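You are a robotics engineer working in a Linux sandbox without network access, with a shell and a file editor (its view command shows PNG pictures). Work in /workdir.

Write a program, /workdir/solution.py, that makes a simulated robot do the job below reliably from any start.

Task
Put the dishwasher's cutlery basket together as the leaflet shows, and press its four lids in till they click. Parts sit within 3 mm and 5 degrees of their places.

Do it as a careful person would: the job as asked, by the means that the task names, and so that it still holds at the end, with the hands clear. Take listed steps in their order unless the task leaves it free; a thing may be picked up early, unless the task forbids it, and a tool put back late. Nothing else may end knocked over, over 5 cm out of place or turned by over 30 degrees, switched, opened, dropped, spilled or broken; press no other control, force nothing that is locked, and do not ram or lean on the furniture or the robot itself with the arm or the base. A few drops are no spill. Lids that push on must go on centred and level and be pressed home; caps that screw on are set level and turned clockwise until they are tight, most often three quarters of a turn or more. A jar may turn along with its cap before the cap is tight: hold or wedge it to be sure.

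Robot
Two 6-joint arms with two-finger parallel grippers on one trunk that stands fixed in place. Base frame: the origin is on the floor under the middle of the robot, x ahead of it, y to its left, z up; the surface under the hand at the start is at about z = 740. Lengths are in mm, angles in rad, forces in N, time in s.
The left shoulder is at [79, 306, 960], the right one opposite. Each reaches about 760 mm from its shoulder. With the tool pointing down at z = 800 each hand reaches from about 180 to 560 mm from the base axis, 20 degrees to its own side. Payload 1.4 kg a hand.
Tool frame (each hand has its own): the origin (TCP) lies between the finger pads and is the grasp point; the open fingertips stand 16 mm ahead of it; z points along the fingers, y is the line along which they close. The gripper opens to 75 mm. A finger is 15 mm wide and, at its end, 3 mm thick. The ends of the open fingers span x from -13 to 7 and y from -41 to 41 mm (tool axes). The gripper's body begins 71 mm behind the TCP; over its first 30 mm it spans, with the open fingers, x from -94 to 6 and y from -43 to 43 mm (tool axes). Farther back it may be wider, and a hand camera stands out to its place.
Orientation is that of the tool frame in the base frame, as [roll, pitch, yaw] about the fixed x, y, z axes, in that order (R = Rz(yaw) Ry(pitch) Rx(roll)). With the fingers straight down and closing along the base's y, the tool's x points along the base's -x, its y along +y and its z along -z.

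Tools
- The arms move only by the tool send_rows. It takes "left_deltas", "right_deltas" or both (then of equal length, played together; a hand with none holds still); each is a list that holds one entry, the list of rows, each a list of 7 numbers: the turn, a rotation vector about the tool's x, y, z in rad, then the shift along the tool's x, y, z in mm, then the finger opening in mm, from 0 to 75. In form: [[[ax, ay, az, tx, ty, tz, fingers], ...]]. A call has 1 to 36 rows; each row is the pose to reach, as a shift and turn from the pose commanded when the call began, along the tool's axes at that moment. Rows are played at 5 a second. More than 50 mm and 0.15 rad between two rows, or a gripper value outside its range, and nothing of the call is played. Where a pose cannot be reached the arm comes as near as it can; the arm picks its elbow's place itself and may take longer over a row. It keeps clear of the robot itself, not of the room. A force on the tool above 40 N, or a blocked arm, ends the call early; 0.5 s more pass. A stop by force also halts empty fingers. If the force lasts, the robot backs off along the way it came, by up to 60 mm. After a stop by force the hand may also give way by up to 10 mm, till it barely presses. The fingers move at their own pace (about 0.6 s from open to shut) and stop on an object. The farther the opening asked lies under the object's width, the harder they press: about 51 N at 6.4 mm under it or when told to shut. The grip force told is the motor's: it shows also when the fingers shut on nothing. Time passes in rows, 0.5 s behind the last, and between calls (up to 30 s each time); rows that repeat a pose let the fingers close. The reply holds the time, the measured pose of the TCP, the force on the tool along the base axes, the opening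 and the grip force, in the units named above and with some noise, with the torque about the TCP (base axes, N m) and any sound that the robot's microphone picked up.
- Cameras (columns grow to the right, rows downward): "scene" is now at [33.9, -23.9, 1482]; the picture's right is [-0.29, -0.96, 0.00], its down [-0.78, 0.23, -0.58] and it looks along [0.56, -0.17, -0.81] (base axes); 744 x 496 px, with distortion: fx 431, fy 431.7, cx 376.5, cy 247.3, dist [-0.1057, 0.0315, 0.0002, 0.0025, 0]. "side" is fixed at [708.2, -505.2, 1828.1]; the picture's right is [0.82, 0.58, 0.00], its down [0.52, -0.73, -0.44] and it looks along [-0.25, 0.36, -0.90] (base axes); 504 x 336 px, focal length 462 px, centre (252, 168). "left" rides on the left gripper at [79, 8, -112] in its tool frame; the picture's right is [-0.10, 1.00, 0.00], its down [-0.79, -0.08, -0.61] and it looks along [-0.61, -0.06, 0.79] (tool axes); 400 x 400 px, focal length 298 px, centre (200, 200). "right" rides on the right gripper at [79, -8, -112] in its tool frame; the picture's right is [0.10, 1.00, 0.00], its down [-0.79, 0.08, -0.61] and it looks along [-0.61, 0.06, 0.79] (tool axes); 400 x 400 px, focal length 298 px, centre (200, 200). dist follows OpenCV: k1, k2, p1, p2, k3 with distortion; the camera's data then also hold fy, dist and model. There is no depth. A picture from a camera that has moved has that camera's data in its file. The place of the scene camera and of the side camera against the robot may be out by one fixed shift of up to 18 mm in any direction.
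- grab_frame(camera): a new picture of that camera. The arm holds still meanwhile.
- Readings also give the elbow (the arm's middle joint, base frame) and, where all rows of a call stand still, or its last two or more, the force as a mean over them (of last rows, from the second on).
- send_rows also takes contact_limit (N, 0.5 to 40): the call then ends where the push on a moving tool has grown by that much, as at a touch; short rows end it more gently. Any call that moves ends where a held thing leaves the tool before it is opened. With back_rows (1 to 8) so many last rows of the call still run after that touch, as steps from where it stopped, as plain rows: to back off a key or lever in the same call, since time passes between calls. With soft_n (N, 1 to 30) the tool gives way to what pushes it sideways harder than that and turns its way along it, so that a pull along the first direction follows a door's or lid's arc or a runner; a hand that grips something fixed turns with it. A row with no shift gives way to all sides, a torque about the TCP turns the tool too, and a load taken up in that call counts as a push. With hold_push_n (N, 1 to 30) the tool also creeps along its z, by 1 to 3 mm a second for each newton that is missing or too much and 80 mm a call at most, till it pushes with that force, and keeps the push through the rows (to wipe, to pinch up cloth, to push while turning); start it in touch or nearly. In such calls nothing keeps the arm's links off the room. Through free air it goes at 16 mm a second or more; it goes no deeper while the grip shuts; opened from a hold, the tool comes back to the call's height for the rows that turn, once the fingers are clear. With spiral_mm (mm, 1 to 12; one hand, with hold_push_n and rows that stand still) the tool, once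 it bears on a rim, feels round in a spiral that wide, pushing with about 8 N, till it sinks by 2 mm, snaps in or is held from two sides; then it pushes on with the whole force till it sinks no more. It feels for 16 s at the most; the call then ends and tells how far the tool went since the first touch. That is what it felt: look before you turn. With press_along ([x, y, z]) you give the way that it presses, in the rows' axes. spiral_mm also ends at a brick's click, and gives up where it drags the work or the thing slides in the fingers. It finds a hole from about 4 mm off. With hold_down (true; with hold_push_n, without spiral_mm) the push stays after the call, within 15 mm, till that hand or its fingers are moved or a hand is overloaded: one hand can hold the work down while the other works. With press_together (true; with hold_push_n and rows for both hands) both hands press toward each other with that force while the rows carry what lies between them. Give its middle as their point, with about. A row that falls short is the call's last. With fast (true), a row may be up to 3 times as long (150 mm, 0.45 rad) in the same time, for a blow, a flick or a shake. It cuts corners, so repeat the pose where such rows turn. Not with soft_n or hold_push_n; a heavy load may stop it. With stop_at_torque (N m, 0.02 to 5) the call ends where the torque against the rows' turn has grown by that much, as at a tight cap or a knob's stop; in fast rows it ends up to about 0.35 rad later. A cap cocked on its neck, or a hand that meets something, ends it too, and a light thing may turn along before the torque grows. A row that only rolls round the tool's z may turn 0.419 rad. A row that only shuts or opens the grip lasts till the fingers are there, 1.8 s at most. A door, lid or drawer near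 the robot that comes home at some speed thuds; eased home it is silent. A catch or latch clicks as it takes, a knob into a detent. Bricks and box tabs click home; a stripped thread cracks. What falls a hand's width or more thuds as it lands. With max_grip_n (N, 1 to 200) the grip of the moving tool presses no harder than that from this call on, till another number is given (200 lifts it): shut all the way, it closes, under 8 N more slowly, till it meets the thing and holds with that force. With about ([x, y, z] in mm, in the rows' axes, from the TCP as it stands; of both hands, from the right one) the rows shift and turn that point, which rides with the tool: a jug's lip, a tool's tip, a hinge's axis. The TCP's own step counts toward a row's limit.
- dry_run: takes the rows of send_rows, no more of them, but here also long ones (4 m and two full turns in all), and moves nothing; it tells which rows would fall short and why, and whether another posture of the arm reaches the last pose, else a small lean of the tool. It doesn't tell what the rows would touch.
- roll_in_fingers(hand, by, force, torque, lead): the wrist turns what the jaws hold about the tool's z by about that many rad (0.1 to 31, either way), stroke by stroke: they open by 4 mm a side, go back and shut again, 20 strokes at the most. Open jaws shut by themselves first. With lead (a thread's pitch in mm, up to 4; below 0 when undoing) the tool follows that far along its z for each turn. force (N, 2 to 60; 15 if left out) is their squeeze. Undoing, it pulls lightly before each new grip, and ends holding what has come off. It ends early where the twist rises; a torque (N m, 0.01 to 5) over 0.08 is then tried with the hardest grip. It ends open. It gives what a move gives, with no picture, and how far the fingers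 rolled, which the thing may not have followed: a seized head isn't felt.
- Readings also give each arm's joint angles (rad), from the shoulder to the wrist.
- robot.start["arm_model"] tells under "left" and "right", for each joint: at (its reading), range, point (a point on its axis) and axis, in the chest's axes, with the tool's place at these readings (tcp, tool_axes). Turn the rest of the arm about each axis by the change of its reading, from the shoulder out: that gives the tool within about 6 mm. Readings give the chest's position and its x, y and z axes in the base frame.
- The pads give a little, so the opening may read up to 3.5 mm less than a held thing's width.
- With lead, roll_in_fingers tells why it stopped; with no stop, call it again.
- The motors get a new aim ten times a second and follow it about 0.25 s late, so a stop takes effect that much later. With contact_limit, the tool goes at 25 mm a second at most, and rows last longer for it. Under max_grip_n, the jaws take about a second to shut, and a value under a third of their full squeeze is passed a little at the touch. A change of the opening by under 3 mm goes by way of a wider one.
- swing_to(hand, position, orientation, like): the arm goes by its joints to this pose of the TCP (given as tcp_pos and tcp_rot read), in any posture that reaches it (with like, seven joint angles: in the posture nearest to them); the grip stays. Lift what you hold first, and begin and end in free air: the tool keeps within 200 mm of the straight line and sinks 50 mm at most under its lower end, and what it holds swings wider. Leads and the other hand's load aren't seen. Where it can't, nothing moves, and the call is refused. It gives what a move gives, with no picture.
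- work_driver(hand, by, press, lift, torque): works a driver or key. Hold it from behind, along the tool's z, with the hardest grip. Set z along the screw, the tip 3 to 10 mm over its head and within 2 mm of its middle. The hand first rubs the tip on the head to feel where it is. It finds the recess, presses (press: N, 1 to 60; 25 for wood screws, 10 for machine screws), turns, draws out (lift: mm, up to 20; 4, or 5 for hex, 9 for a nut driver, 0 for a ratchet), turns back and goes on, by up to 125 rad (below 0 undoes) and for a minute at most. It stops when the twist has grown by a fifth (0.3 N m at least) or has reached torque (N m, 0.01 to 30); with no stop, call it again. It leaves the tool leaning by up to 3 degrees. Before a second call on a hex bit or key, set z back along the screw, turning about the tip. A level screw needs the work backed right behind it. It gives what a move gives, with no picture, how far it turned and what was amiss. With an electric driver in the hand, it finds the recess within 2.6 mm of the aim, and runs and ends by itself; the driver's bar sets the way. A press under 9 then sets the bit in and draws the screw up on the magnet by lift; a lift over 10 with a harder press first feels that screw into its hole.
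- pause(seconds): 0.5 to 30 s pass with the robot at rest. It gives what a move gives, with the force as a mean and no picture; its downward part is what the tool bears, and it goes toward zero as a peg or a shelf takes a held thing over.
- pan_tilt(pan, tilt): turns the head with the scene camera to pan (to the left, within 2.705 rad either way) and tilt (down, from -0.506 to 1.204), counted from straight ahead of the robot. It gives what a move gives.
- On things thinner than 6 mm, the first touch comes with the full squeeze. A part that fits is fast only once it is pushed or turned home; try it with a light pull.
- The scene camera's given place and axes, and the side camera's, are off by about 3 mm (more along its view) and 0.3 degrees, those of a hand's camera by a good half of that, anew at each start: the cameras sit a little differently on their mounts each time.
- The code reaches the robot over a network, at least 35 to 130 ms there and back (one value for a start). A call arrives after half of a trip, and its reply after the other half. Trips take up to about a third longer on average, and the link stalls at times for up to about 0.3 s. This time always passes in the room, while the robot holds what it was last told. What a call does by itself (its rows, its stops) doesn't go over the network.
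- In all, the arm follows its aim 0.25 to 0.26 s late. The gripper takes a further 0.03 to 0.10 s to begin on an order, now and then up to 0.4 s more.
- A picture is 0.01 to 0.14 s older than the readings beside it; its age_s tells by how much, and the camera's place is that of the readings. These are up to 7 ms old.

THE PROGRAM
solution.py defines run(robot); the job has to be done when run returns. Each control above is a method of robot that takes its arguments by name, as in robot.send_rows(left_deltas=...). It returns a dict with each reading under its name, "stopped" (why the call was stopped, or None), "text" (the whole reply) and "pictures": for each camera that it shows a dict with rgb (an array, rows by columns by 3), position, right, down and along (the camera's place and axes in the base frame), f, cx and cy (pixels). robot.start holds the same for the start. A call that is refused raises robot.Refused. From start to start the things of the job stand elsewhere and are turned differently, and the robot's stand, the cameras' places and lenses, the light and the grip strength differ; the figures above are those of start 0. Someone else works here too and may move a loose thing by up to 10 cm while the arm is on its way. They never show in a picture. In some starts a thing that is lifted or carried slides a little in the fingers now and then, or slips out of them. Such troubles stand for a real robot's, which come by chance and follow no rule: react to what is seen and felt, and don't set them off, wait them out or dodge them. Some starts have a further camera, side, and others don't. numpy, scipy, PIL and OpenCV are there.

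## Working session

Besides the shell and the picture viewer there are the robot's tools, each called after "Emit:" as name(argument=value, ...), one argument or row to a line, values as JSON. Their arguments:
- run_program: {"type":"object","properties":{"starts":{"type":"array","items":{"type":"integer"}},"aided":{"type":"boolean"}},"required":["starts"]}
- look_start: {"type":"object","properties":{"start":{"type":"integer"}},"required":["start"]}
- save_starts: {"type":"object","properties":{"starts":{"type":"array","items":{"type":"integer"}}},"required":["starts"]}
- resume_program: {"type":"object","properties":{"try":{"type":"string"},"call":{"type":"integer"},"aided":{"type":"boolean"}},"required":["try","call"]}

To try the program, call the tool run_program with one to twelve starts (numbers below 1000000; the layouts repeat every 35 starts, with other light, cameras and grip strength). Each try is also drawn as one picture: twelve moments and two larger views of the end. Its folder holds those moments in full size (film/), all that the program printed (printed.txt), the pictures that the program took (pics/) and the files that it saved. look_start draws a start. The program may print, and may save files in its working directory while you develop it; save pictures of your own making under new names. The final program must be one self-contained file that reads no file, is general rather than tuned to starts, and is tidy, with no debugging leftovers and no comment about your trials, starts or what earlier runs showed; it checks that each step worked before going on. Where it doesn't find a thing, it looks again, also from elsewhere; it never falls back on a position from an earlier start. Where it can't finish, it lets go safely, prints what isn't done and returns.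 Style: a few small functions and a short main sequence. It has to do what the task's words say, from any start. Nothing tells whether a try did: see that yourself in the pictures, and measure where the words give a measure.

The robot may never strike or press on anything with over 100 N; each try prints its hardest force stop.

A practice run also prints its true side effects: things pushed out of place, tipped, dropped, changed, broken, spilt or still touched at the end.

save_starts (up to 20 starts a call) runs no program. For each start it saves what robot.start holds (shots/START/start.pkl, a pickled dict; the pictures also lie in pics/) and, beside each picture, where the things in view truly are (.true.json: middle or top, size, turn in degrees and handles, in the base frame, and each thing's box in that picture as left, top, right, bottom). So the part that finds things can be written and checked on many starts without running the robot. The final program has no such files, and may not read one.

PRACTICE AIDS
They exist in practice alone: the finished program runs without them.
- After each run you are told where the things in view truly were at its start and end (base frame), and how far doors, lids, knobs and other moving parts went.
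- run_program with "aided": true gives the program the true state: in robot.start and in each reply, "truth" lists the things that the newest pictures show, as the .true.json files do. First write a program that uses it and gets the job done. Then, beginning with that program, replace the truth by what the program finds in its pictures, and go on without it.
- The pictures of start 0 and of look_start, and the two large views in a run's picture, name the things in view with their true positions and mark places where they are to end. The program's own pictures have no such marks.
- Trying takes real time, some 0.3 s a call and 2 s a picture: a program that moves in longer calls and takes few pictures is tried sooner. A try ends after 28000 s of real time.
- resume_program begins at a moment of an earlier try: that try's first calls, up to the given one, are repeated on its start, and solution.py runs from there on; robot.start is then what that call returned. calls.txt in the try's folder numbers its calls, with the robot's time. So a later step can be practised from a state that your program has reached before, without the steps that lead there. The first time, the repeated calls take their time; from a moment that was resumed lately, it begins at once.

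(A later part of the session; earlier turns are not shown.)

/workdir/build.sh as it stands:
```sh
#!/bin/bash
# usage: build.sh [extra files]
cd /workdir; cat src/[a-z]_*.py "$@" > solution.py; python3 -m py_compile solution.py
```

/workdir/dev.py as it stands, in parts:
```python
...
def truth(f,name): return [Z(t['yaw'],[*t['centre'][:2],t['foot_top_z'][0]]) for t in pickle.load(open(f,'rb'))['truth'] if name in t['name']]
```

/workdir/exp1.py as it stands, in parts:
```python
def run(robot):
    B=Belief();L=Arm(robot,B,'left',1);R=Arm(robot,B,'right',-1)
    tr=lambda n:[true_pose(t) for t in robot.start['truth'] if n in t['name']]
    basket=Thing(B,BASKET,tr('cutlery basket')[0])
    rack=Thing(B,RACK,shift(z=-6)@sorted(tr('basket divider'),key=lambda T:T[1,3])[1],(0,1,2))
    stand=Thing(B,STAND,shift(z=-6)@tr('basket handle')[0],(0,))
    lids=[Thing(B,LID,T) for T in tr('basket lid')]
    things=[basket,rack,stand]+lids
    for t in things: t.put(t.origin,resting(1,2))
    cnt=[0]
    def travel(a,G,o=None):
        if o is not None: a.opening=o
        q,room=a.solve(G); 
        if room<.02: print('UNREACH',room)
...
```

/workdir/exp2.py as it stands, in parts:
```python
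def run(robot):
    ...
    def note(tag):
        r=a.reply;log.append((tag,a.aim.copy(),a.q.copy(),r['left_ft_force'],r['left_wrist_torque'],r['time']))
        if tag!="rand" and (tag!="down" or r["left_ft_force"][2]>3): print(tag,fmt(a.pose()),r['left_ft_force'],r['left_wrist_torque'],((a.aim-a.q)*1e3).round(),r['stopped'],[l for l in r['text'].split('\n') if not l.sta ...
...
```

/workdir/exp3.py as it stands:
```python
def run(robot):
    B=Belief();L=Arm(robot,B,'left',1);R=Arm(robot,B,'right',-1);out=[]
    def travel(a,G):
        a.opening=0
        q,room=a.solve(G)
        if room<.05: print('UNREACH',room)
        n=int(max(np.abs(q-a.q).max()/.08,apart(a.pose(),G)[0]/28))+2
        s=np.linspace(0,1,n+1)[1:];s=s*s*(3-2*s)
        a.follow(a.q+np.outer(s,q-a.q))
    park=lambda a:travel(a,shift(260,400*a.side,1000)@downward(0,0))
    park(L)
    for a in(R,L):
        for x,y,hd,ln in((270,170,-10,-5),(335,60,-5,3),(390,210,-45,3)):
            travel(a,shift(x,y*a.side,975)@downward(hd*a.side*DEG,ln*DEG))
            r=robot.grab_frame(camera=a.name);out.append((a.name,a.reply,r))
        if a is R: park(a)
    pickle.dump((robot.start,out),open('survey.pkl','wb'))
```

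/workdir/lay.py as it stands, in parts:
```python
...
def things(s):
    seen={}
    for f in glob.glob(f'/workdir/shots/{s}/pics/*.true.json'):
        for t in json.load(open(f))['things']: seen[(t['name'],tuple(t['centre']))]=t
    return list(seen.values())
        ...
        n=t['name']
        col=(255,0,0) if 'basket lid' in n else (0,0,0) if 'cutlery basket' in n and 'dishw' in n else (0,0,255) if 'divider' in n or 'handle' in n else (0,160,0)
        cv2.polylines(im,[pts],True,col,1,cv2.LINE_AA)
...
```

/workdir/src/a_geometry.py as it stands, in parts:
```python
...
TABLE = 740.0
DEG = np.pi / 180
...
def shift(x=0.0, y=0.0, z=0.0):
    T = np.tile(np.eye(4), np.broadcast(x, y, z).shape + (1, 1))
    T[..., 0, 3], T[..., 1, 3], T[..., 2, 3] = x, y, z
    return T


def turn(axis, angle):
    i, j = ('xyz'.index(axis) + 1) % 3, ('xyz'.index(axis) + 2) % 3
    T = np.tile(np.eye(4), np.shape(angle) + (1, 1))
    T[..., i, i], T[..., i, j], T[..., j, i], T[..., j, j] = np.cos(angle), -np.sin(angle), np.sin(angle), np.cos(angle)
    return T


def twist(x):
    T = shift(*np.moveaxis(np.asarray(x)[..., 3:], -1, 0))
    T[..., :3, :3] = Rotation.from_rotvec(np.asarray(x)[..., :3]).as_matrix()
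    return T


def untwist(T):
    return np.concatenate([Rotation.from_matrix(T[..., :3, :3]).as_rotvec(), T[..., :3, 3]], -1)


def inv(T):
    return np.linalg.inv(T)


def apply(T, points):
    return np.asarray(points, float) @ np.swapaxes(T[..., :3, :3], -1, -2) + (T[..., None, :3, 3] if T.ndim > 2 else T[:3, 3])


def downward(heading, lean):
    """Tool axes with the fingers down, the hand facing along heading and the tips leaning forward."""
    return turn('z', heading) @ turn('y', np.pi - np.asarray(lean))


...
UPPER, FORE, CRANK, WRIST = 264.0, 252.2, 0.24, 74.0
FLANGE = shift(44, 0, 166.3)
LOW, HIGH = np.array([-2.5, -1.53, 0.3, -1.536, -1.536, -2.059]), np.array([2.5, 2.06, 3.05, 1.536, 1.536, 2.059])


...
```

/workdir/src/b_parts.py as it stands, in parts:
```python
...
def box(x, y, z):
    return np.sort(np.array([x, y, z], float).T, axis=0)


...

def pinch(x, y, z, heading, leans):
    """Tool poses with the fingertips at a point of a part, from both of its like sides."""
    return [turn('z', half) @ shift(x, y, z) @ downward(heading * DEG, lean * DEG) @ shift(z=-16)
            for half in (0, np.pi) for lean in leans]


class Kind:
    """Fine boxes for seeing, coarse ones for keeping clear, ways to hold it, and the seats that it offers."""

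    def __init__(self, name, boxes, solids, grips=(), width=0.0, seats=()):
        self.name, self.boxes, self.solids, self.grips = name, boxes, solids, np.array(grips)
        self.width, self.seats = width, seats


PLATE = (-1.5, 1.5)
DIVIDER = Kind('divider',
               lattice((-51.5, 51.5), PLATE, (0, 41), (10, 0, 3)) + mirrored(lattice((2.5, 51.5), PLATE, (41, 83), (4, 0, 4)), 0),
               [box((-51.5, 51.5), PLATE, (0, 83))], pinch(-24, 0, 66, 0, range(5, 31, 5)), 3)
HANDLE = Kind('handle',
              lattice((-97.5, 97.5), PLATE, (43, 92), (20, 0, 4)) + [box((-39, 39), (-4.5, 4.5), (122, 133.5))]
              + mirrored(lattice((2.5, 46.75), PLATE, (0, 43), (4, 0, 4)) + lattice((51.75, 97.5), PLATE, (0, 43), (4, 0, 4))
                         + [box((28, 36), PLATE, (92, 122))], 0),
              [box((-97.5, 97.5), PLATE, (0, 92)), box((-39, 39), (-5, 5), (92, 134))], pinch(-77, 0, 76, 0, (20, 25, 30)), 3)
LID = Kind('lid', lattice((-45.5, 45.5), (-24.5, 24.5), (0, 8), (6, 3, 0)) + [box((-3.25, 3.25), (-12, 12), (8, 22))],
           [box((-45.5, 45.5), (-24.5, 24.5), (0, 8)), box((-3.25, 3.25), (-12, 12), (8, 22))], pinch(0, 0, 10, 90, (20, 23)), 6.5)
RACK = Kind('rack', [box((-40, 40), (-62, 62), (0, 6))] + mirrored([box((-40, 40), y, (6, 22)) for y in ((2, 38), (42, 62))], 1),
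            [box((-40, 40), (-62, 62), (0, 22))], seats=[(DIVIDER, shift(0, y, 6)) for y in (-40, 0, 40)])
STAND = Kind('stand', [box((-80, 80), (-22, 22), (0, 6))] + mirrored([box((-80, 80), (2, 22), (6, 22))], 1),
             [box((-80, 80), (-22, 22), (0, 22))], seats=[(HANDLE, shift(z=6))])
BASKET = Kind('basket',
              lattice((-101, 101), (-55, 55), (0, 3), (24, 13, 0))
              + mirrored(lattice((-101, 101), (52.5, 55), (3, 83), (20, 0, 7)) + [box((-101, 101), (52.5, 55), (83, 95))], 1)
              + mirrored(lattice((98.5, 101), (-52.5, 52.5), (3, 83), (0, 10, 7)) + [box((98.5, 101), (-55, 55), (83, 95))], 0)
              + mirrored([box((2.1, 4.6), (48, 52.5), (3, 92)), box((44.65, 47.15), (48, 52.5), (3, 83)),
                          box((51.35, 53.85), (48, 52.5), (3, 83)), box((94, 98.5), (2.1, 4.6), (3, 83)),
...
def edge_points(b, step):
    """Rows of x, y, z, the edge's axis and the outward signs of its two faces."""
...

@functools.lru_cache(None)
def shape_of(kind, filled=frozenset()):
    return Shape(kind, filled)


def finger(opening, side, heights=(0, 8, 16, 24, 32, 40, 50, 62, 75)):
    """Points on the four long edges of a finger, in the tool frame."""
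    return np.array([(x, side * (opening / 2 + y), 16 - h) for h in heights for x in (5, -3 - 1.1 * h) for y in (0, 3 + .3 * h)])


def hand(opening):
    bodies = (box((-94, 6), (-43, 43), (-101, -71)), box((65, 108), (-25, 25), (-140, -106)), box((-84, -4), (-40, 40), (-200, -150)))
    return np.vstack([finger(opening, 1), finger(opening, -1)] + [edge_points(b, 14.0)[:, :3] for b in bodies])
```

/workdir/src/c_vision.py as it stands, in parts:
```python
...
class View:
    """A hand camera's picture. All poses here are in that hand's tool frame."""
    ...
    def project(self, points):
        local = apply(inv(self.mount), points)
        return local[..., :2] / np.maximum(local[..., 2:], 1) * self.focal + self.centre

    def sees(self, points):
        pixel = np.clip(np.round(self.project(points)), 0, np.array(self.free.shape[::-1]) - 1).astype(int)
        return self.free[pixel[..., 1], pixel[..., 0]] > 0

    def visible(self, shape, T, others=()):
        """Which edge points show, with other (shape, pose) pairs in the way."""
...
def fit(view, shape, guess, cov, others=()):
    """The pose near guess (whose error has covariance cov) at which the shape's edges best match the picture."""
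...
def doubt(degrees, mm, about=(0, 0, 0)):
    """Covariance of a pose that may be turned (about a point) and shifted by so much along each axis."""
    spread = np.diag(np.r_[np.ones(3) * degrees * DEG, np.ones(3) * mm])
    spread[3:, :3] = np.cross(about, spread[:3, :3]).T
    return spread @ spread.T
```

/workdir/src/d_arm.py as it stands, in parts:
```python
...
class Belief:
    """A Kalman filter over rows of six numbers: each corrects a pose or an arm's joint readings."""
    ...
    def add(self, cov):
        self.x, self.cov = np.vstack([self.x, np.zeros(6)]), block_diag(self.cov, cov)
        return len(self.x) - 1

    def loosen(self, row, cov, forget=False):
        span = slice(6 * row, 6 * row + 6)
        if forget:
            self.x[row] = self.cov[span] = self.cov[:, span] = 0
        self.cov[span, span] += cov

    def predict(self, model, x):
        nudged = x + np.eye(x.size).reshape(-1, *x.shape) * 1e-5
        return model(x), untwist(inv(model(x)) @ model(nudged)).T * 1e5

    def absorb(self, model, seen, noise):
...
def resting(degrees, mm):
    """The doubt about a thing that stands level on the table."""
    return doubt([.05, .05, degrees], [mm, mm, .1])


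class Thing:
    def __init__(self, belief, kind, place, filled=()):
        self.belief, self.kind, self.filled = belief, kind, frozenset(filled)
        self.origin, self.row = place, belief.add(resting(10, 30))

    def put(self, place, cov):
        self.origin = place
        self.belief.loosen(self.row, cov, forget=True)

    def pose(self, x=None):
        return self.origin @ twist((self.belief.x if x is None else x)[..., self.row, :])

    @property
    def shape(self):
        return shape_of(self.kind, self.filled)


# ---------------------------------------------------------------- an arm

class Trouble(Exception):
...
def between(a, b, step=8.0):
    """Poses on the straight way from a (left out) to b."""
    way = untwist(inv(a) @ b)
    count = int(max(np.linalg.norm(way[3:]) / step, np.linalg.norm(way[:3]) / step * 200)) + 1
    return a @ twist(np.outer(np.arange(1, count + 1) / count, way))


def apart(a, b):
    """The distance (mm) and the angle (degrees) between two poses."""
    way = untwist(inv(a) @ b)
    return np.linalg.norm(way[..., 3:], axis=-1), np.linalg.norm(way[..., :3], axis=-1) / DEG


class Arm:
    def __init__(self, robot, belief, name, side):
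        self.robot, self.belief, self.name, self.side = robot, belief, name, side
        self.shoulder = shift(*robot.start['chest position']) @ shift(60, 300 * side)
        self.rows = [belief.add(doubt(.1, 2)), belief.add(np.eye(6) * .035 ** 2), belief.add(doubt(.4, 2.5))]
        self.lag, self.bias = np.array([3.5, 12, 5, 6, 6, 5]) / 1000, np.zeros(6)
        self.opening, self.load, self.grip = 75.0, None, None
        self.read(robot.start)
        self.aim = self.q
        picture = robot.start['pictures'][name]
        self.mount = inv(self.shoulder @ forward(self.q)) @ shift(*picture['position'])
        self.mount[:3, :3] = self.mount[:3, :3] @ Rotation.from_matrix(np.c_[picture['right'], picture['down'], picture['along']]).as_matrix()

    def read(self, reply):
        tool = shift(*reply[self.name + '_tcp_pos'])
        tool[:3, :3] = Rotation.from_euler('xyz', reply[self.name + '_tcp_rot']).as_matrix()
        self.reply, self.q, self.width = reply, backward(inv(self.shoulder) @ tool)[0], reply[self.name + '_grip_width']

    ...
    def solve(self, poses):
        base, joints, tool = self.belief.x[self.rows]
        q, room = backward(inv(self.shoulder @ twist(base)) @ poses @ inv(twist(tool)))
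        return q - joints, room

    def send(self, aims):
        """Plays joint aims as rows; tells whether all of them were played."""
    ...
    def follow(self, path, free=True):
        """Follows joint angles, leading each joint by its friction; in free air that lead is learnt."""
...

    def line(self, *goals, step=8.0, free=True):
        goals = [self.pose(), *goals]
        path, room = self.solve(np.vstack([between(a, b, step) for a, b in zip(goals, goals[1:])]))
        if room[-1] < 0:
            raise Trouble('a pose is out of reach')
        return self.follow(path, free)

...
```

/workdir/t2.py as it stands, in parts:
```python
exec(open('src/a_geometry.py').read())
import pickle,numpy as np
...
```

```bash
cd /workdir && cp -r src old/src_v1 && python3 - <<'E'
import re
p='src/b_parts.py'; s=open(p).read()
s=s.replace('''def pinch(x, y, z, heading, leans):
    """Tool poses with the fingertips at a point of a part, from both of its like sides."""
    return [turn('z', half) @ shift(x, y, z) @ downward(heading * DEG, lean * DEG) @ shift(z=-16)
            for half in (0, np.pi) for lean in leans]
''','''def pinch(x, y, z, heading, leans):
    """Tool poses with the fingertips at a point of a part."""
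    return shift(x, y, z) @ downward(heading * DEG, np.array(leans) * DEG) @ shift(z=-16)


def both_ways(poses):
    """Every part looks the same when turned half round."""
    return (np.asarray(poses)[..., None, :, :] @ turn('z', np.array([0, np.pi]))).reshape(-1, 4, 4)
''')
s=s.replace('''        self.width, self.seats = width, seats
''','''        self.width, self.seats = width, seats
        self.half = np.max(solids, (0, 1)) * (1, 1, 0)
''')
s=s.replace('''def hand(opening):
    bodies = (box((-94, 6), (-43, 43), (-101, -71)), box((65, 108), (-25, 25), (-140, -106)), box((-84, -4), (-40, 40), (-200, -150)))
    return np.vstack([finger(opening, 1), finger(opening, -1)] + [edge_points(b, 14.0)[:, :3] for b in bodies])''','''@functools.lru_cache(None)
def hand(opening):
    bodies = (box((-94, 6), (-43, 43), (-101, -71)), box((65, 108), (-25, 25), (-140, -106)), box((-84, -4), (-40, 40), (-200, -150)))
    return np.vstack([finger(opening, 1), finger(opening, -1)] + [edge_points(b, 14.0)[:, :3] for b in bodies])


def gap(points, boxes):
    """The least distance from a set of points (or from each of several sets) to some boxes."""
    points = points[..., None, :]
    return np.sqrt(((points - np.clip(points, boxes[:, 0], boxes[:, 1])) ** 2).sum(-1).min((-1, -2)))''')
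s=s.replace("def finger(opening, side, heights=(0, 8, 16, 24, 32, 40, 50, 62, 75)):","def finger(opening, side):").replace("for h in heights for x in","for h in range(0, 76, 5) for x in")
open(p,'w').write(s)

p='src/d_arm.py'; s=open(p).read()
s=s.replace('''class Thing:
    def __init__''','''class Thing:
    """A thing on the table."""

    def __init__''')
s=s.replace('''# ---------------------------------------------------------------- an arm
''','''class Load:
    """A part in a hand. Its row of the belief tells how it has slid, in the tool frame."""

    def __init__(self, arm, kind, grip):
        self.arm, self.kind, self.shape, self.origin, self.row = arm, kind, shape_of(kind), inv(grip), arm.load_row
        arm.belief.loosen(self.row, doubt([.7, 1, .7], [.7, 1.5, .7]), forget=True)

    def pose(self, x=None):
        return self.arm.pose(x) @ twist((self.arm.belief.x if x is None else x)[..., self.row, :]) @ self.origin

    @property
    def grip(self):
        return inv(self.pose()) @ self.arm.pose()


# ---------------------------------------------------------------- an arm
''')
s=s.replace('''        self.opening, self.load, self.grip = 75.0, None, None
''','''        self.opening, self.load, self.load_row = 75.0, None, belief.add(doubt(1, 1))
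''')
s=s[:s.index("    def line(self")]+'''    def path(self, poses, step=8.0):
        """Joint angles along straight lines through some poses."""
        path, room = self.solve(np.vstack([between(a, b, step) for a, b in zip(poses, poses[1:])]))
        if room[-1] < 0:
            raise Trouble('a pose is out of reach')
        return path

    def line(self, *goals, step=8.0, free=True):
        return self.follow(self.path([self.pose(), *goals], step), free)

    def settle(self, goal, mm=1.0, step=8.0):
        for _ in range(3):
            self.line(goal, step=step)
            if apart(self.pose(), goal)[0] < mm:
                break

    def rise(self, mm):
        """Straight up, as far as the arm reaches."""
        path, room = self.solve(between(self.pose(), shift(z=mm) @ self.pose(), 12))
        path = path[np.cumprod(room > .02) > 0]
        if len(path):
            self.follow(path)

    def press(self, point, newtons):
        """Aims each joint so far beyond its place that the hand bears straight down on a point."""
        rate = (apply(self.pose(q=self.q + np.eye(6) * 1e-5) @ inv(self.pose()), [point])[:, 0, 2] - point[2]) * 1e5
        torque = -rate * newtons / 1000
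        aim = self.q + self.bias + torque / STIFFNESS + self.lag * np.clip(torque * 10, -1, 1)
        return self.send(np.linspace(self.aim, aim, 4)[[1, 2, 3, 3]])

    def fingers(self, opening):
        self.opening = opening
        self.send(np.array([self.aim] * 3))

    def look(self):
        return View(self.robot.grab_frame(camera=self.name)['pictures'][self.name], self.mount, self.width)
'''
open(p,'w').write(s)
p='src/a_geometry.py'; s=open(p).read()
s=s.replace("FLANGE = shift(44, 0, 166.3)\n","FLANGE = shift(44, 0, 166.3)\nSTIFFNESS = np.array([80, 80, 80, 10, 10, 10])  # N m per rad\n")
open(p,'w').write(s)
E
cat > src/e_cell.py <<'E'


# ---------------------------------------------------------------- the work cell: both arms and the things on the table

ROOM = np.array([box((-2000, 2000), (-2000, 2000), (0, TABLE)), box((-200, 155), (-500, 500), (0, 862))])
WHOLE_HAND = np.array([box((-100, 110), (-50, 50), (-260, 16))])
SEEN = .14


class Cell:
    def __init__(self, robot):
        self.belief, self.things = Belief(), []
        self.arms = [Arm(robot, self.belief, 'left', 1), Arm(robot, self.belief, 'right', -1)]

    def all(self, kind):
        return [thing for thing in self.things if thing.kind is kind]

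    @property
    def basket(self):
        return self.all(BASKET)[0]

    def other(self, arm):
        return self.arms[1 - self.arms.index(arm)]

    def clearance(self, points, but=()):
        return np.min([gap(points, ROOM)] + [gap(apply(inv(t.pose()), points), t.shape.solids) for t in self.things if t not in but], 0)

    def travel(self, arm, *goals):
        """Goes by the joints to the first goal, in an arc high enough to clear everything, and straight on to the others."""
        goal, room = arm.solve(goals[0])
        if room < 0:
            raise Trouble('a pose is out of reach')
        other, length = self.other(arm), apart(arm.pose(), goals[0])[0]
        body = np.vstack([hand(arm.opening)] + ([apply(inv(arm.load.grip), arm.load.shape.skin)] if arm.load else []))
        time = np.linspace(0, 1, int(max(np.abs(goal - arm.q).max() / .07, length / 25)) + 4)
        share, best = time ** 2 * (3 - 2 * time), (-np.inf, None)
        for arc in (0, .08, .16, .25, .35, .5):
            path = arm.q + np.outer(share, goal - arm.q) - np.outer(np.sin(np.pi * time), (0, arc, 0, 0, 0, 0))
            points = apply(arm.pose(q=path), body)
            gaps = np.minimum(self.clearance(points), gap(apply(inv(other.pose()), points), WHOLE_HAND))
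            spare = (gaps - np.minimum(35, np.minimum(gaps[0] + .2 * length * share, gaps[-1] + .2 * length * (1 - share)))).min()
            best = max(best, (spare, path), key=lambda pair: pair[0])
            if spare > -3:
                break
        LOG('travel', arm.name, fmt(goals[0]), 'arc', arc, 'spare', round(best[0], 1))  #DBG
        if not arm.follow(np.vstack([best[1][1:]] + ([arm.path(goals, 15)] if goals[1:] else []))):
            raise Trouble(f'the {arm.name} arm was stopped on its way')

    def park(self, arm):
        home = shift(260, 400 * arm.side, 1000) @ downward(0, 0)
        if apart(arm.pose(), home)[0] > 60:
            self.travel(arm, home)

    def vantage(self, arm, point, distance, facing=None):
        """An easy and free pose from which the camera sees a point past the fingers, if possible along a given line."""
        point, other = np.asarray(point, float), self.other(arm)
        ahead = np.arctan2(*(point - arm.shoulder[:3, 3])[1::-1])
        swing, lean, far = (grid.ravel() for grid in np.meshgrid(np.arange(-75, 76, 15), np.arange(-10, 46, 5), np.arange(.7, 1.25, .1)))
        ray = np.array([-.4, 0, .917])
        tools = shift(*point) @ downward(ahead + swing * DEG, lean * DEG) @ shift(*-(arm.mount[:3, 3] + np.outer(far * distance, ray)).T)
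        room = arm.solve(tools)[1]
        merit = 2 * np.minimum(room, .2) - np.abs(far - 1) - np.abs(swing) / 400 - np.abs(lean - 10) / 150
        if facing is not None:
            merit += 1.5 * np.abs(tools[:, :3, :3] @ ray @ facing)
        for i in np.argsort(-merit):
            points = apply(tools[i], hand(arm.opening))
            if (room[i] > .05 and points[:, 2].min() > TABLE + 70 and self.clearance(points) > 45
                    and gap(apply(inv(other.pose()), points), WHOLE_HAND) > 60):
                return tools[i]

    def glance(self, arm, point, distance, facing=None):
        """A view of a point from a vantage; None if the arm has none."""
        if not arm.load:
            arm.opening = 0.0
        tool = self.vantage(arm, point, distance, facing)
        if tool is not None:
            self.travel(arm, tool)
            return arm.look()

    def match(self, arm, view, thing):
        """Fits a thing where it is believed to be; gives the fit and the function that predicts it."""
        def model(x):
            return inv(arm.pose(x)) @ thing.pose(x)
        guess, rate = self.belief.predict(model, self.belief.x)
        bodies = self.things + [a.load for a in self.arms if a.load]
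        others = [(t.shape, inv(arm.pose()) @ t.pose()) for t in bodies if t is not thing]
        return fit(view, thing.shape, guess, 2 * rate @ self.belief.cov @ rate.T + doubt(.3, 1), others), model

    def see(self, arm, view, thing):
        """Corrects the belief by a view of a thing; tells whether the thing was there."""
        found, model = self.match(arm, view, thing)
        SHOW(self, arm, view, thing, found, model)  #DBG
        if found.quality > SEEN:
            self.belief.absorb(model, found.pose, found.noise + doubt(.1, .3))
        return found.quality > SEEN

    def confirm(self, arm, thing, view=None):
        self.belief.loosen(thing.row, resting(.3, .7))
        if not self.see(arm, view or arm.look(), thing):
            raise Lost(thing)


class Lost(Trouble):
    def __init__(self, thing):
        super().__init__(f'the {thing.kind.name} is not where it was')
        self.thing = thing
E
cat > src/g_job.py <<'E'


# ---------------------------------------------------------------- planning

OPEN = 22.0
ABOVE = {DIVIDER: 108, HANDLE: 108, LID: 55, BASKET: 45}
LOOSE_LID = pinch(0, 0, 10, 90, range(0, 31, 5))


def room(arm, poses, grips, above):
    """The room in the joints for each pose of a part and each grip, there and so much above it."""
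    tools = poses[..., None, :, :] @ grips
    return np.minimum(arm.solve(tools)[1], arm.solve(shift(z=above) @ tools)[1])


def graspable(cell, thing, tool):
    """Whether the open hand can come down to a pose at a thing."""
    points = apply(shift(z=np.array([0, 20, 45])) @ tool, hand(OPEN))
    return cell.clearance(points, [thing]).min() > 7 and (thing.kind is LID or cell.clearance(points).min() > 3)


def supply(cell, kind):
    """The loose parts of a kind, as (thing, seat or None, pose on that thing)."""
    lying = [(thing, None, np.eye(4)) for thing in cell.all(kind)]
    standing = [(t, i, t.kind.seats[i][1]) for t in cell.things if t.kind is not BASKET for i in t.filled if t.kind.seats[i][0] is kind]
    return [(thing, seat, way) for thing, seat, pose in lying + standing for way in both_ways(pose)]


def empty_seats(cell, kind):
    return [(i, way) for i, (k, pose) in enumerate(BASKET.seats) if k is kind and i not in cell.basket.filled for way in both_ways(pose)]


def plan(cell, arms, parts, grips, targets, above, merit=0):
    """The easiest way to carry one of the parts to one of the target poses: arm, part, grip, target's index."""
    sources = np.array([thing.pose() @ pose for thing, _, pose in parts])
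    rooms = np.array([np.minimum(room(arm, sources, grips, 50)[:, None], room(arm, targets, grips, above)) for arm in arms])
    merit = np.minimum(rooms, .3) + (merit - apart(sources[:, None], targets)[0] / 3000)[..., None]
    can_take = functools.cache(lambda part, grip: graspable(cell, parts[part][0], sources[part] @ grips[grip]))
    for index in np.argsort(-merit, axis=None):
        arm, part, target, grip = np.unravel_index(index, merit.shape)
        if (rooms[arm, part, target, grip] > .05 and can_take(part, grip)
                and cell.clearance(apply(targets[target] @ grips[grip], hand(14.0)), cell.all(LID)) > 2):
            LOG('plan', arms[arm].name, parts[part][0].kind.name, parts[part][1], 'grip', grip, 'room', rooms[arm, part, target, grip].round(2))  #DBG
            return arms[arm], parts[part], grips[grip], target


def ease(cell, places):
    """For poses of the basket, the room in the joints at the hardest of its empty seats."""
    worst = np.ones(len(places))
    for i, (kind, seat) in enumerate(BASKET.seats):
        if i not in cell.basket.filled:
            best = -np.ones(len(places))
            for arm in cell.arms:
                for grips in holds(cell, arm, kind):
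                    best = np.maximum(best, room(arm, both_ways(places @ seat), grips, ABOVE[kind]).reshape(len(places), -1).max(1))
            worst = np.minimum(worst, best)
    return worst


def holds(cell, arm, kind):
    """The grips with which an arm can have a part of this kind: a list of one stack of them, or of none."""
    if kind is LID:
        return [LID.grips]
    sources = np.array([thing.pose() @ pose for thing, _, pose in supply(cell, kind)])
    grips = kind.grips[room(arm, sources, kind.grips, 50).reshape(len(sources) // 2, 2, -1).max(1).min(0) > .06]
    return [grips] if len(grips) else []


def grid(area, step, degrees):
    x, y, yaw = np.meshgrid(*(np.arange(*span, step) for span in area.T), np.arange(0, 180, degrees) * DEG)
    return (shift(x, y, TABLE) @ turn('z', yaw)).reshape(-1, 4, 4)


def footprint(kind, places):
    return apply(places, shape_of(kind).skin[shape_of(kind).skin[:, 2] == 0])


def inside(area, kind, places):
    corners = apply(places, kind.half * [(1, 1, 0), (1, -1, 0), (-1, 1, 0), (-1, -1, 0)])[..., :2]
    return ((corners > area[0]) & (corners < area[1])).all((-1, -2))


def spacing(kind, places, other, poses):
    """For each of the places of one kind, the gap between its outline and those of another kind at some poses."""
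    block = np.array([[-other.half, other.half]])
    return np.min([gap(apply(inv(pose), footprint(kind, places)), block) for pose in poses], 0)


# ---------------------------------------------------------------- picking and placing

def grasp(cell, arm, thing, pose, grip, width):
    """Shuts the fingers on a part at a pose on a thing; gives the grip that came about."""
    def goal(z):
        return shift(z=z) @ thing.pose() @ pose @ grip
    if not cell.other(arm).load:
        cell.park(cell.other(arm))
    arm.opening = OPEN
    cell.travel(arm, *[goal(z) for z in (100, 70) if arm.solve(goal(z))[1] > .05][:1], goal(45))
    cell.confirm(arm, thing)
    arm.settle(goal(22))
    cell.confirm(arm, thing)
    arm.line(goal(0), step=5)
    if apart(arm.pose(), goal(0))[0] > 5:
        raise Lost(thing)
    arm.settle(goal(0), 1.2, 5)
    miss = untwist(inv(goal(0)) @ arm.pose())
    arm.fingers(0.0)
    LOG('grasp', thing.kind.name, 'miss', miss * ([57] * 3 + [1] * 3), 'after', untwist(inv(goal(0)) @ arm.pose()) * ([57] * 3 + [1] * 3), 'width', arm.width)  #DBG
    if not width - 2.2 < arm.width < width + 1.5:
        raise Lost(thing)
    return grip @ twist(miss * (0, 1, 0, 1, 0, 1))


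def take(cell, arm, part, grip):
    thing, seat, pose = part
    kind = thing.kind if seat is None else thing.kind.seats[seat][0]
    arm.load = Load(arm, kind, grasp(cell, arm, thing, pose, grip, kind.width))
    if seat is None:
        cell.things.remove(thing)
    else:
        thing.filled -= {seat}
    arm.rise(105)


def release(arm):
    arm.fingers(arm.width + 8)
    arm.load = None
    arm.rise(45)


def set_aside(cell, lid, way=()):
    """Lays a lid where it is easy to take for an empty seat, off the way that the basket is to go."""
    goal = way[-1] if len(way) else cell.basket.pose()
    spots = grid(cell.area, 20, 30)
    spots = spots[inside(cell.area, LID, spots)]
    spots = spots[spacing(LID, spots, BASKET, [cell.basket.pose(), *way[::2], goal]) > 20]
    free = np.min([spacing(LID, spots, BASKET, [goal]) - 20]
                  + [spacing(LID, spots, t.kind, [t.pose()]) - 20 * (t.kind is not LID) for t in cell.things if t not in (lid, cell.basket)], 0)
    spots, free = both_ways(spots[free > 12]), np.repeat(free[free > 12], 2)
    seats = np.array([goal @ pose for _, pose in empty_seats(cell, LID)])
    later = np.max([np.minimum(room(arm, spots, LID.grips, 50).reshape(len(spots) // 2, -1).max(1), room(arm, seats, LID.grips, ABOVE[LID]).max())
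                    for arm in cell.arms], 0)
    merit = 2 * np.repeat(np.minimum(later, .2), 2) + np.minimum(free, 40) / 200
    found = plan(cell, [arm for arm in cell.arms if not arm.load], [(lid, None, pose) for pose in both_ways(np.eye(4))], LOOSE_LID, spots, 50, merit)
    if not found:
        raise Trouble('a lid is out of reach')
    arm, part, grip, index = found
    take(cell, arm, part, grip)

    def at(z):
        return spots[index] @ shift(z=z) @ arm.load.grip
    cell.travel(arm, at(50))
    cell.see(arm, arm.look(), arm.load)
    arm.settle(at(10), 2)
    arm.line(at(-2), step=4, free=False)
    LOG('aside', fmt(spots[index]), fmt(arm.load.pose()))  #DBG
    release(arm)
    lid.put(spots[index], resting(2, 3))
    cell.things.append(lid)
    cell.confirm(arm, lid)


def drag_plan(cell):
    """The best way for the basket to a place where all its empty seats are in reach: its poses, arm, grip, lids in the way."""
    basket, plans = cell.basket, []
    places = grid(np.array([(360, -160), (560, 120)]), 20, 15)
    places = both_ways(places[inside(cell.area, BASKET, places)])
    places = places[apart(basket.pose(), places)[1] <= 90]
    mm, degrees = apart(basket.pose(), places)
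    rooms = ease(cell, places)
    cost = mm + degrees - 1200 * np.minimum(rooms, .2) + 1000 * (rooms < .08)
    stands = [t for t in cell.things if t.kind in (RACK, STAND)]
    grips = (both_ways(np.eye(4))[:, None] @ BASKET.grips).reshape(-1, 4, 4)
    grips = grips[[graspable(cell, basket, basket.pose() @ grip) for grip in grips]]
    for i in np.argsort(cost):
        if plans and cost[i] > plans[0][0] or rooms[i] < .08:
            break
        way = between(basket.pose(), places[i], 15)
        gaps = np.min([spacing(t.kind, t.pose(), BASKET, way[len(way) // 3:]) - 12 * (t.kind is RACK) - 18 * (t.kind is STAND) for t in stands])
        if gaps < 8:
            continue
        lids = [lid for lid in cell.all(LID) if spacing(LID, lid.pose(), BASKET, way) < 10 or spacing(LID, lid.pose(), BASKET, way[-1:]) < 30]
        options = [(spare, arm, grip) for arm in cell.arms if not arm.load for spare, grip in zip(room(arm, way, grips, 45).min(0), grips)]
        for spare, arm, grip in sorted(options, key=lambda option: -option[0]):
            if spare > .05 and cell.clearance(apply(way @ grip, hand(OPEN)), [basket] + lids).min() > 10:
                plans = sorted(plans + [(cost[i] + 70 * len(lids) - 3 * min(gaps - 30, 0), way, arm, grip, lids)], key=lambda p: p[0])
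                break
    if not plans:
        raise Trouble('the basket cannot be brought within reach')
    return plans[0][1:]


def arrange(cell):
    """Draws the basket nearer if any of its empty seats is hard to reach."""
    basket = cell.basket
    LOG('ease', ease(cell, basket.pose()[None]))  #DBG
    if ease(cell, basket.pose()[None])[0] > .07:
        return
    way, arm, grip, lids = drag_plan(cell)
    LOG('drag', arm.name, fmt(basket.pose()), '->', fmt(way[-1]), 'lids', len(lids), 'ease', ease(cell, way[-1:]))  #DBG
    for lid in lids:
        set_aside(cell, lid, way)
    grip = grasp(cell, arm, basket, np.eye(4), grip, BASKET.width)
    arm.line(*(shift(z=2) @ way @ grip), way[-1] @ grip, step=10, free=False)
    arm.line(way[-1] @ grip, free=False)
    reached = arm.pose() @ inv(grip)
    LOG('dragged', fmt(reached))  #DBG
    basket.put(shift(*reached[:2, 3], TABLE) @ turn('z', np.arctan2(reached[1, 0], reached[0, 0])), resting(3, 5))
    release(arm)
    cell.confirm(arm, basket)


# ---------------------------------------------------------------- putting a part in

NUDGES = [(0, 1.5), (0, -1.5), (-1.5, 0), (1.5, 0), (0, 0)]


def advance(arm, *goals, step=3):
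    """Moves the held part through some poses; tells whether all its corners came down as far as the last."""
    corners = arm.load.kind.half * [(1, 1, 0), (1, -1, 0), (-1, 1, 0), (-1, -1, 0)]
    for goals in (goals, goals[-1:]):
        arm.line(*(goal @ arm.load.grip for goal in goals), step=step, free=False)
        short = (apply(arm.load.pose(), corners) - apply(goals[-1], corners))[:, 2].max()
        LOG('   advance', 'short', short.round(1), 'err', untwist(inv(goals[-1]) @ arm.load.pose()) * ([57] * 3 + [1] * 3), 'z', (arm.load.pose()[2, 3] - TABLE).round(1))  #DBG
        if short < 2:
            return True
    return False


def enter(cell, arm, seat):
    """Brings one corner of the part in first, lays it against the wall and lets the rest down; gives the height reached."""
    kind, basket = arm.load.kind, cell.basket
    rim = 2 * 47.5 - seat[2, 3]
    if kind is LID:
        side, raised, inset = -np.sign(inv(seat)[:3, 3]) * (1, 1, 0), (5, 7), np.array([3.5, 1.5, 0])
    else:
        side, raised, inset = np.array([-1, 0, 0]), (11, 0), np.array([3.5, 0, 0])
    slope = side[:2] * raised / (2 * kind.half[:2])

    def at(inward, z, tilt):
        corner = side * kind.half
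        return basket.pose() @ seat @ shift(*corner - side * inward + (0, 0, z)) @ twist(tilt * np.r_[-slope[1], slope[0], 0, 0, 0, 0]) @ shift(*-corner)
    if kind is LID:
        arm.line(at((0, -10, 0), rim + 8, 1) @ arm.load.grip)
    arm.settle(at(inset, rim + 5, 1) @ arm.load.grip)
    cell.confirm(arm, basket)
    arm.settle(at(inset, rim + 3, 1) @ arm.load.grip)
    cell.belief.loosen(basket.row, resting(1, 2))
    return advance(arm, at(inset, rim - 4.5, 1)) and advance(arm, at(-2.5, rim - 4.5, 1), at(-2.5, rim - 4.5, 0)) and rim - 4.5


def lower(cell, arm, seat, height):
    """Lets the part down in short steps; where it catches, it is eased back and tried a little to one side."""
    nudge, nudges = (0, 0), list(NUDGES)
    while height > 0:
        place = cell.basket.pose() @ seat @ shift(*nudge)
        if advance(arm, place @ shift(z=max(height - 8, -.5)), step=4):
            height -= 8
        elif nudges:
            nudge, height = nudges.pop(0), (inv(place) @ arm.load.pose())[2, 3] + 2
            arm.line(place @ shift(z=height) @ arm.load.grip, cell.basket.pose() @ seat @ shift(*nudge, height) @ arm.load.grip, step=3, free=False)
        else:
            return False
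    return True


def click(cell, arm, seat):
    """Presses a lid straight down, harder each time, till it clicks."""
    place = cell.basket.pose() @ seat
    advance(arm, place @ shift(z=1))
    for newtons in (5, 10, 15, 20, 25, 30):
        heard = 'click' in arm.reply['text']
        if heard:
            break
        arm.press(place[:3, 3], newtons)
        LOG('   press', newtons, untwist(inv(place) @ arm.load.pose()) * ([57] * 3 + [1] * 3), arm.reply[arm.name + '_ft_force'], arm.reply['stopped'])  #DBG
    heard = 'click' in arm.reply['text']
    arm.press(place[:3, 3], 1)
    return heard


def gauge(cell, arm):
    """Measures how the part lies in the fingers and where the basket is; a plate is also seen broadside by the other hand."""
    load, helper = arm.load, cell.other(arm)
    view = arm.look()
    cell.confirm(arm, cell.basket, view)
    cell.belief.loosen(load.row, doubt([.1, 2, .1], [1.5, .1, 1.5]))
    cell.see(arm, view, load)
    if load.kind is not LID:
        view = cell.glance(helper, apply(load.pose(), (0, 0, 10)), 280, load.pose()[:3, 1])
        if view:
            cell.see(helper, view, cell.basket)
            cell.see(helper, view, load)
    LOG('gauge', cell.belief.x[load.row] * ([57] * 3 + [1] * 3), 'width', arm.width)  #DBG


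def insert(cell, arm, index, seat):
    kind, basket = arm.load.kind, cell.basket
    outward = -10 * np.sign(inv(seat)[1, 3]) * (kind is LID)

    def above(z):
        return basket.pose() @ seat @ shift(0, outward, z) @ arm.load.grip
    cell.travel(arm, above(ABOVE[kind]))
    gauge(cell, arm)
    height = enter(cell, arm, seat)
    if not (height and (click(cell, arm, seat) if kind is LID else lower(cell, arm, seat, height))):
        raise Trouble(f'the {kind.name} did not go in')
    release(arm)
    basket.filled |= {index}
    cell.confirm(arm, basket)


def install(cell, kind):
    arrange(cell)
    seats = empty_seats(cell, kind)
    found = plan(cell, cell.arms, supply(cell, kind), kind.grips, np.array([cell.basket.pose() @ pose for _, pose in seats]), ABOVE[kind])
    if not found and kind is LID:
        set_aside(cell, cell.all(LID)[0])
        return install(cell, kind)
    arm, part, grip, target = found
    take(cell, arm, part, grip)
    insert(cell, arm, *seats[target])
E
cat > devtools.py <<'E'


# appended to development builds only
import pickle,time,traceback
np.set_printoptions(precision=2,suppress=True,linewidth=200)
_T0=time.time();_LOG=[None];_N=[0];_ROBOT=[None];_NC=[0]
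def LOG(*a):
    if _LOG[0] is None: _LOG[0]=open('log.txt','w')
    print(f'[{time.time()-_T0:4.0f} c{_NC[0]}]',*a,file=_LOG[0],flush=True)
def fmt(T): return f"{T[:3,3].round(1)} {Rotation.from_matrix(T[:3,:3]).as_euler('xyz',degrees=True).round(1)}"
def draw(v,items,k=2,gain=.7,mask=False,others=()):
    im=cv2.resize((255*(v.rgb/255.)**gain).astype(np.uint8),None,fx=k,fy=k,interpolation=cv2.INTER_CUBIC)
    if mask:
        m=cv2.resize(v.free,None,fx=k,fy=k,interpolation=cv2.INTER_NEAREST); im[...,0][m==0]=np.minimum(im[...,0][m==0].astype(int)+50,255)
    for i,(sh,T) in enumerate(items):
        uv=((v.project(apply(T,sh.points[v.visible(sh,T,items[:i]+items[i+1:]+list(others))]))+.5)*k).astype(int)
        im[np.clip(uv[:,1],0,im.shape[0]-1),np.clip(uv[:,0],0,im.shape[1]-1)]=[(0,255,0),(255,0,0),(255,255,0),(0,255,255),(255,0,255)][i%5]
    return im[:int(305*k)]
def save(f,im): cv2.imwrite(f,im[...,::-1])
def true_pose(t): return shift(*t['centre'][:2],t['foot_top_z'][0])@turn('z',t['yaw']*DEG)
def SHOW(cell,arm,view,thing,found,model):
    _N[0]+=1
    g=model(cell.belief.x)
    LOG(f'  see#{_N[0]}',arm.name,type(thing).__name__,thing.kind.name,'s',round(float(found.score),1),'q',round(float(found.quality),2),'innov',untwist(inv(g)@found.pose)*([57]*3+[1]*3))
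    bodies=cell.things+[a.load for a in cell.arms if a.load]
    pickle.dump(dict(rgb=view.rgb,mount=view.mount,focal=view.focal,centre=view.centre,width=arm.width,tool=arm.pose(),guess=g,pose=found.pose,kind=thing.kind.name,filled=getattr(thing,'filled',frozenset()),
        others=[(t.kind.name,getattr(t,'filled',frozenset()),inv(arm.pose())@t.pose()) for t in bodies if t is not thing]),open(f's{_N[0]:03d}.pkl','wb'))
class Spy:
    def __init__(s,r): s.r=r;s.start=r.start;s.Refused=r.Refused;s.truth=r.start.get('truth')
    def __getattr__(s,n):
        def f(**k):
            _NC[0]+=1
            r=getattr(s.r,n)(**k)
            if r.get('truth'): s.truth=r['truth']
            ex=[l for l in r['text'].split('\n') if l.strip() and not l.startswith(('time','left_','right_','chest','head'))]
            if n!='grab_frame' and (ex or r['stopped']): LOG('  !!',r['stopped'],ex)
            return r
        return f
E
cat > exp4.py <<'E'
def run(robot):
    robot=Spy(robot)
    cell=Cell(robot);B=cell.belief;L,R=cell.arms
    import json
    TR=json.load(open('/workdir/truth.json'))
    b0=[t for t in robot.start['truth'] if 'basket' in t['name'] and 'lid' in t['name']][0]
    lay=min(TR,key=lambda l:min(np.abs(np.array(t['centre'])-b0['centre']).sum()+abs(t['yaw']-b0['yaw']) for t in l))
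    tr=lambda n:[true_pose(t) for t in lay if n in t['name']]
    basket=Thing(B,BASKET,tr('cutlery basket')[0])
    rack=Thing(B,RACK,shift(z=-6)@sorted(tr('basket divider'),key=lambda T:T[1,3])[1],(0,1,2))
    stand=Thing(B,STAND,shift(z=-6)@tr('basket handle')[0],(0,))
    lids=[Thing(B,LID,T) for T in tr('basket lid')]
    cell.things=lids+[basket,rack,stand]
    for t in cell.things: t.put(t.origin,resting(1,2))
    pts=np.vstack([footprint(t.kind,t.pose()) for t in cell.things])[:,:2];cell.area=np.array([pts.min(0),pts.max(0)])
    out=[]
    try:
        for a in(R,L):
            cell.park(cell.other(a))
            for x,y in((350,120),(520,200),(540,20)):
                v=cell.glance(a,(x,y*a.side,TABLE+(x>400)*40),380)
                for t in cell.things:
                    if v.sees(apply(inv(a.pose())@t.pose(),t.shape.skin)).mean()>.5: cell.see(a,v,t)
                out.append((a.name,a.q,v.rgb,a.mount,a.width))
        pickle.dump((out,B.x,[(t.kind.name,t.filled,t.pose()) for t in cell.things],[a.rows for a in cell.arms]),open('survey.pkl','wb'))
        for kind in [DIVIDER]*3+[HANDLE]+[LID]*4:
            LOG('=====',kind.name)
            install(cell,kind)
        for a in cell.arms: cell.park(a)
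        print('done')
    except Exception as e:
        LOG(traceback.format_exc());print('FAIL',e)
    print(round(time.time()-_T0),'s')
E
python3 - <<'E'
import json
from lay import things
json.dump([things(s) for s in range(35)],open('/workdir/truth.json','w'))
for s in range(35):
    n=[sum(k in t['name'] for t in things(s)) for k in('cutlery basket','basket divider','basket handle','basket lid')]
    if n!=[1,3,1,4]: print(s,n)
E
cat > core.py <<'E'
import glob
for f in sorted(glob.glob('/workdir/src/[a-y]_*.py'))+['/workdir/devtools.py']: exec(compile(open(f).read(),f,'exec'))
K={k.name:k for k in (BASKET,RACK,STAND,LID,DIVIDER,HANDLE)}
E
./build.sh devtools.py exp4.py
```

```text
(no output)
```

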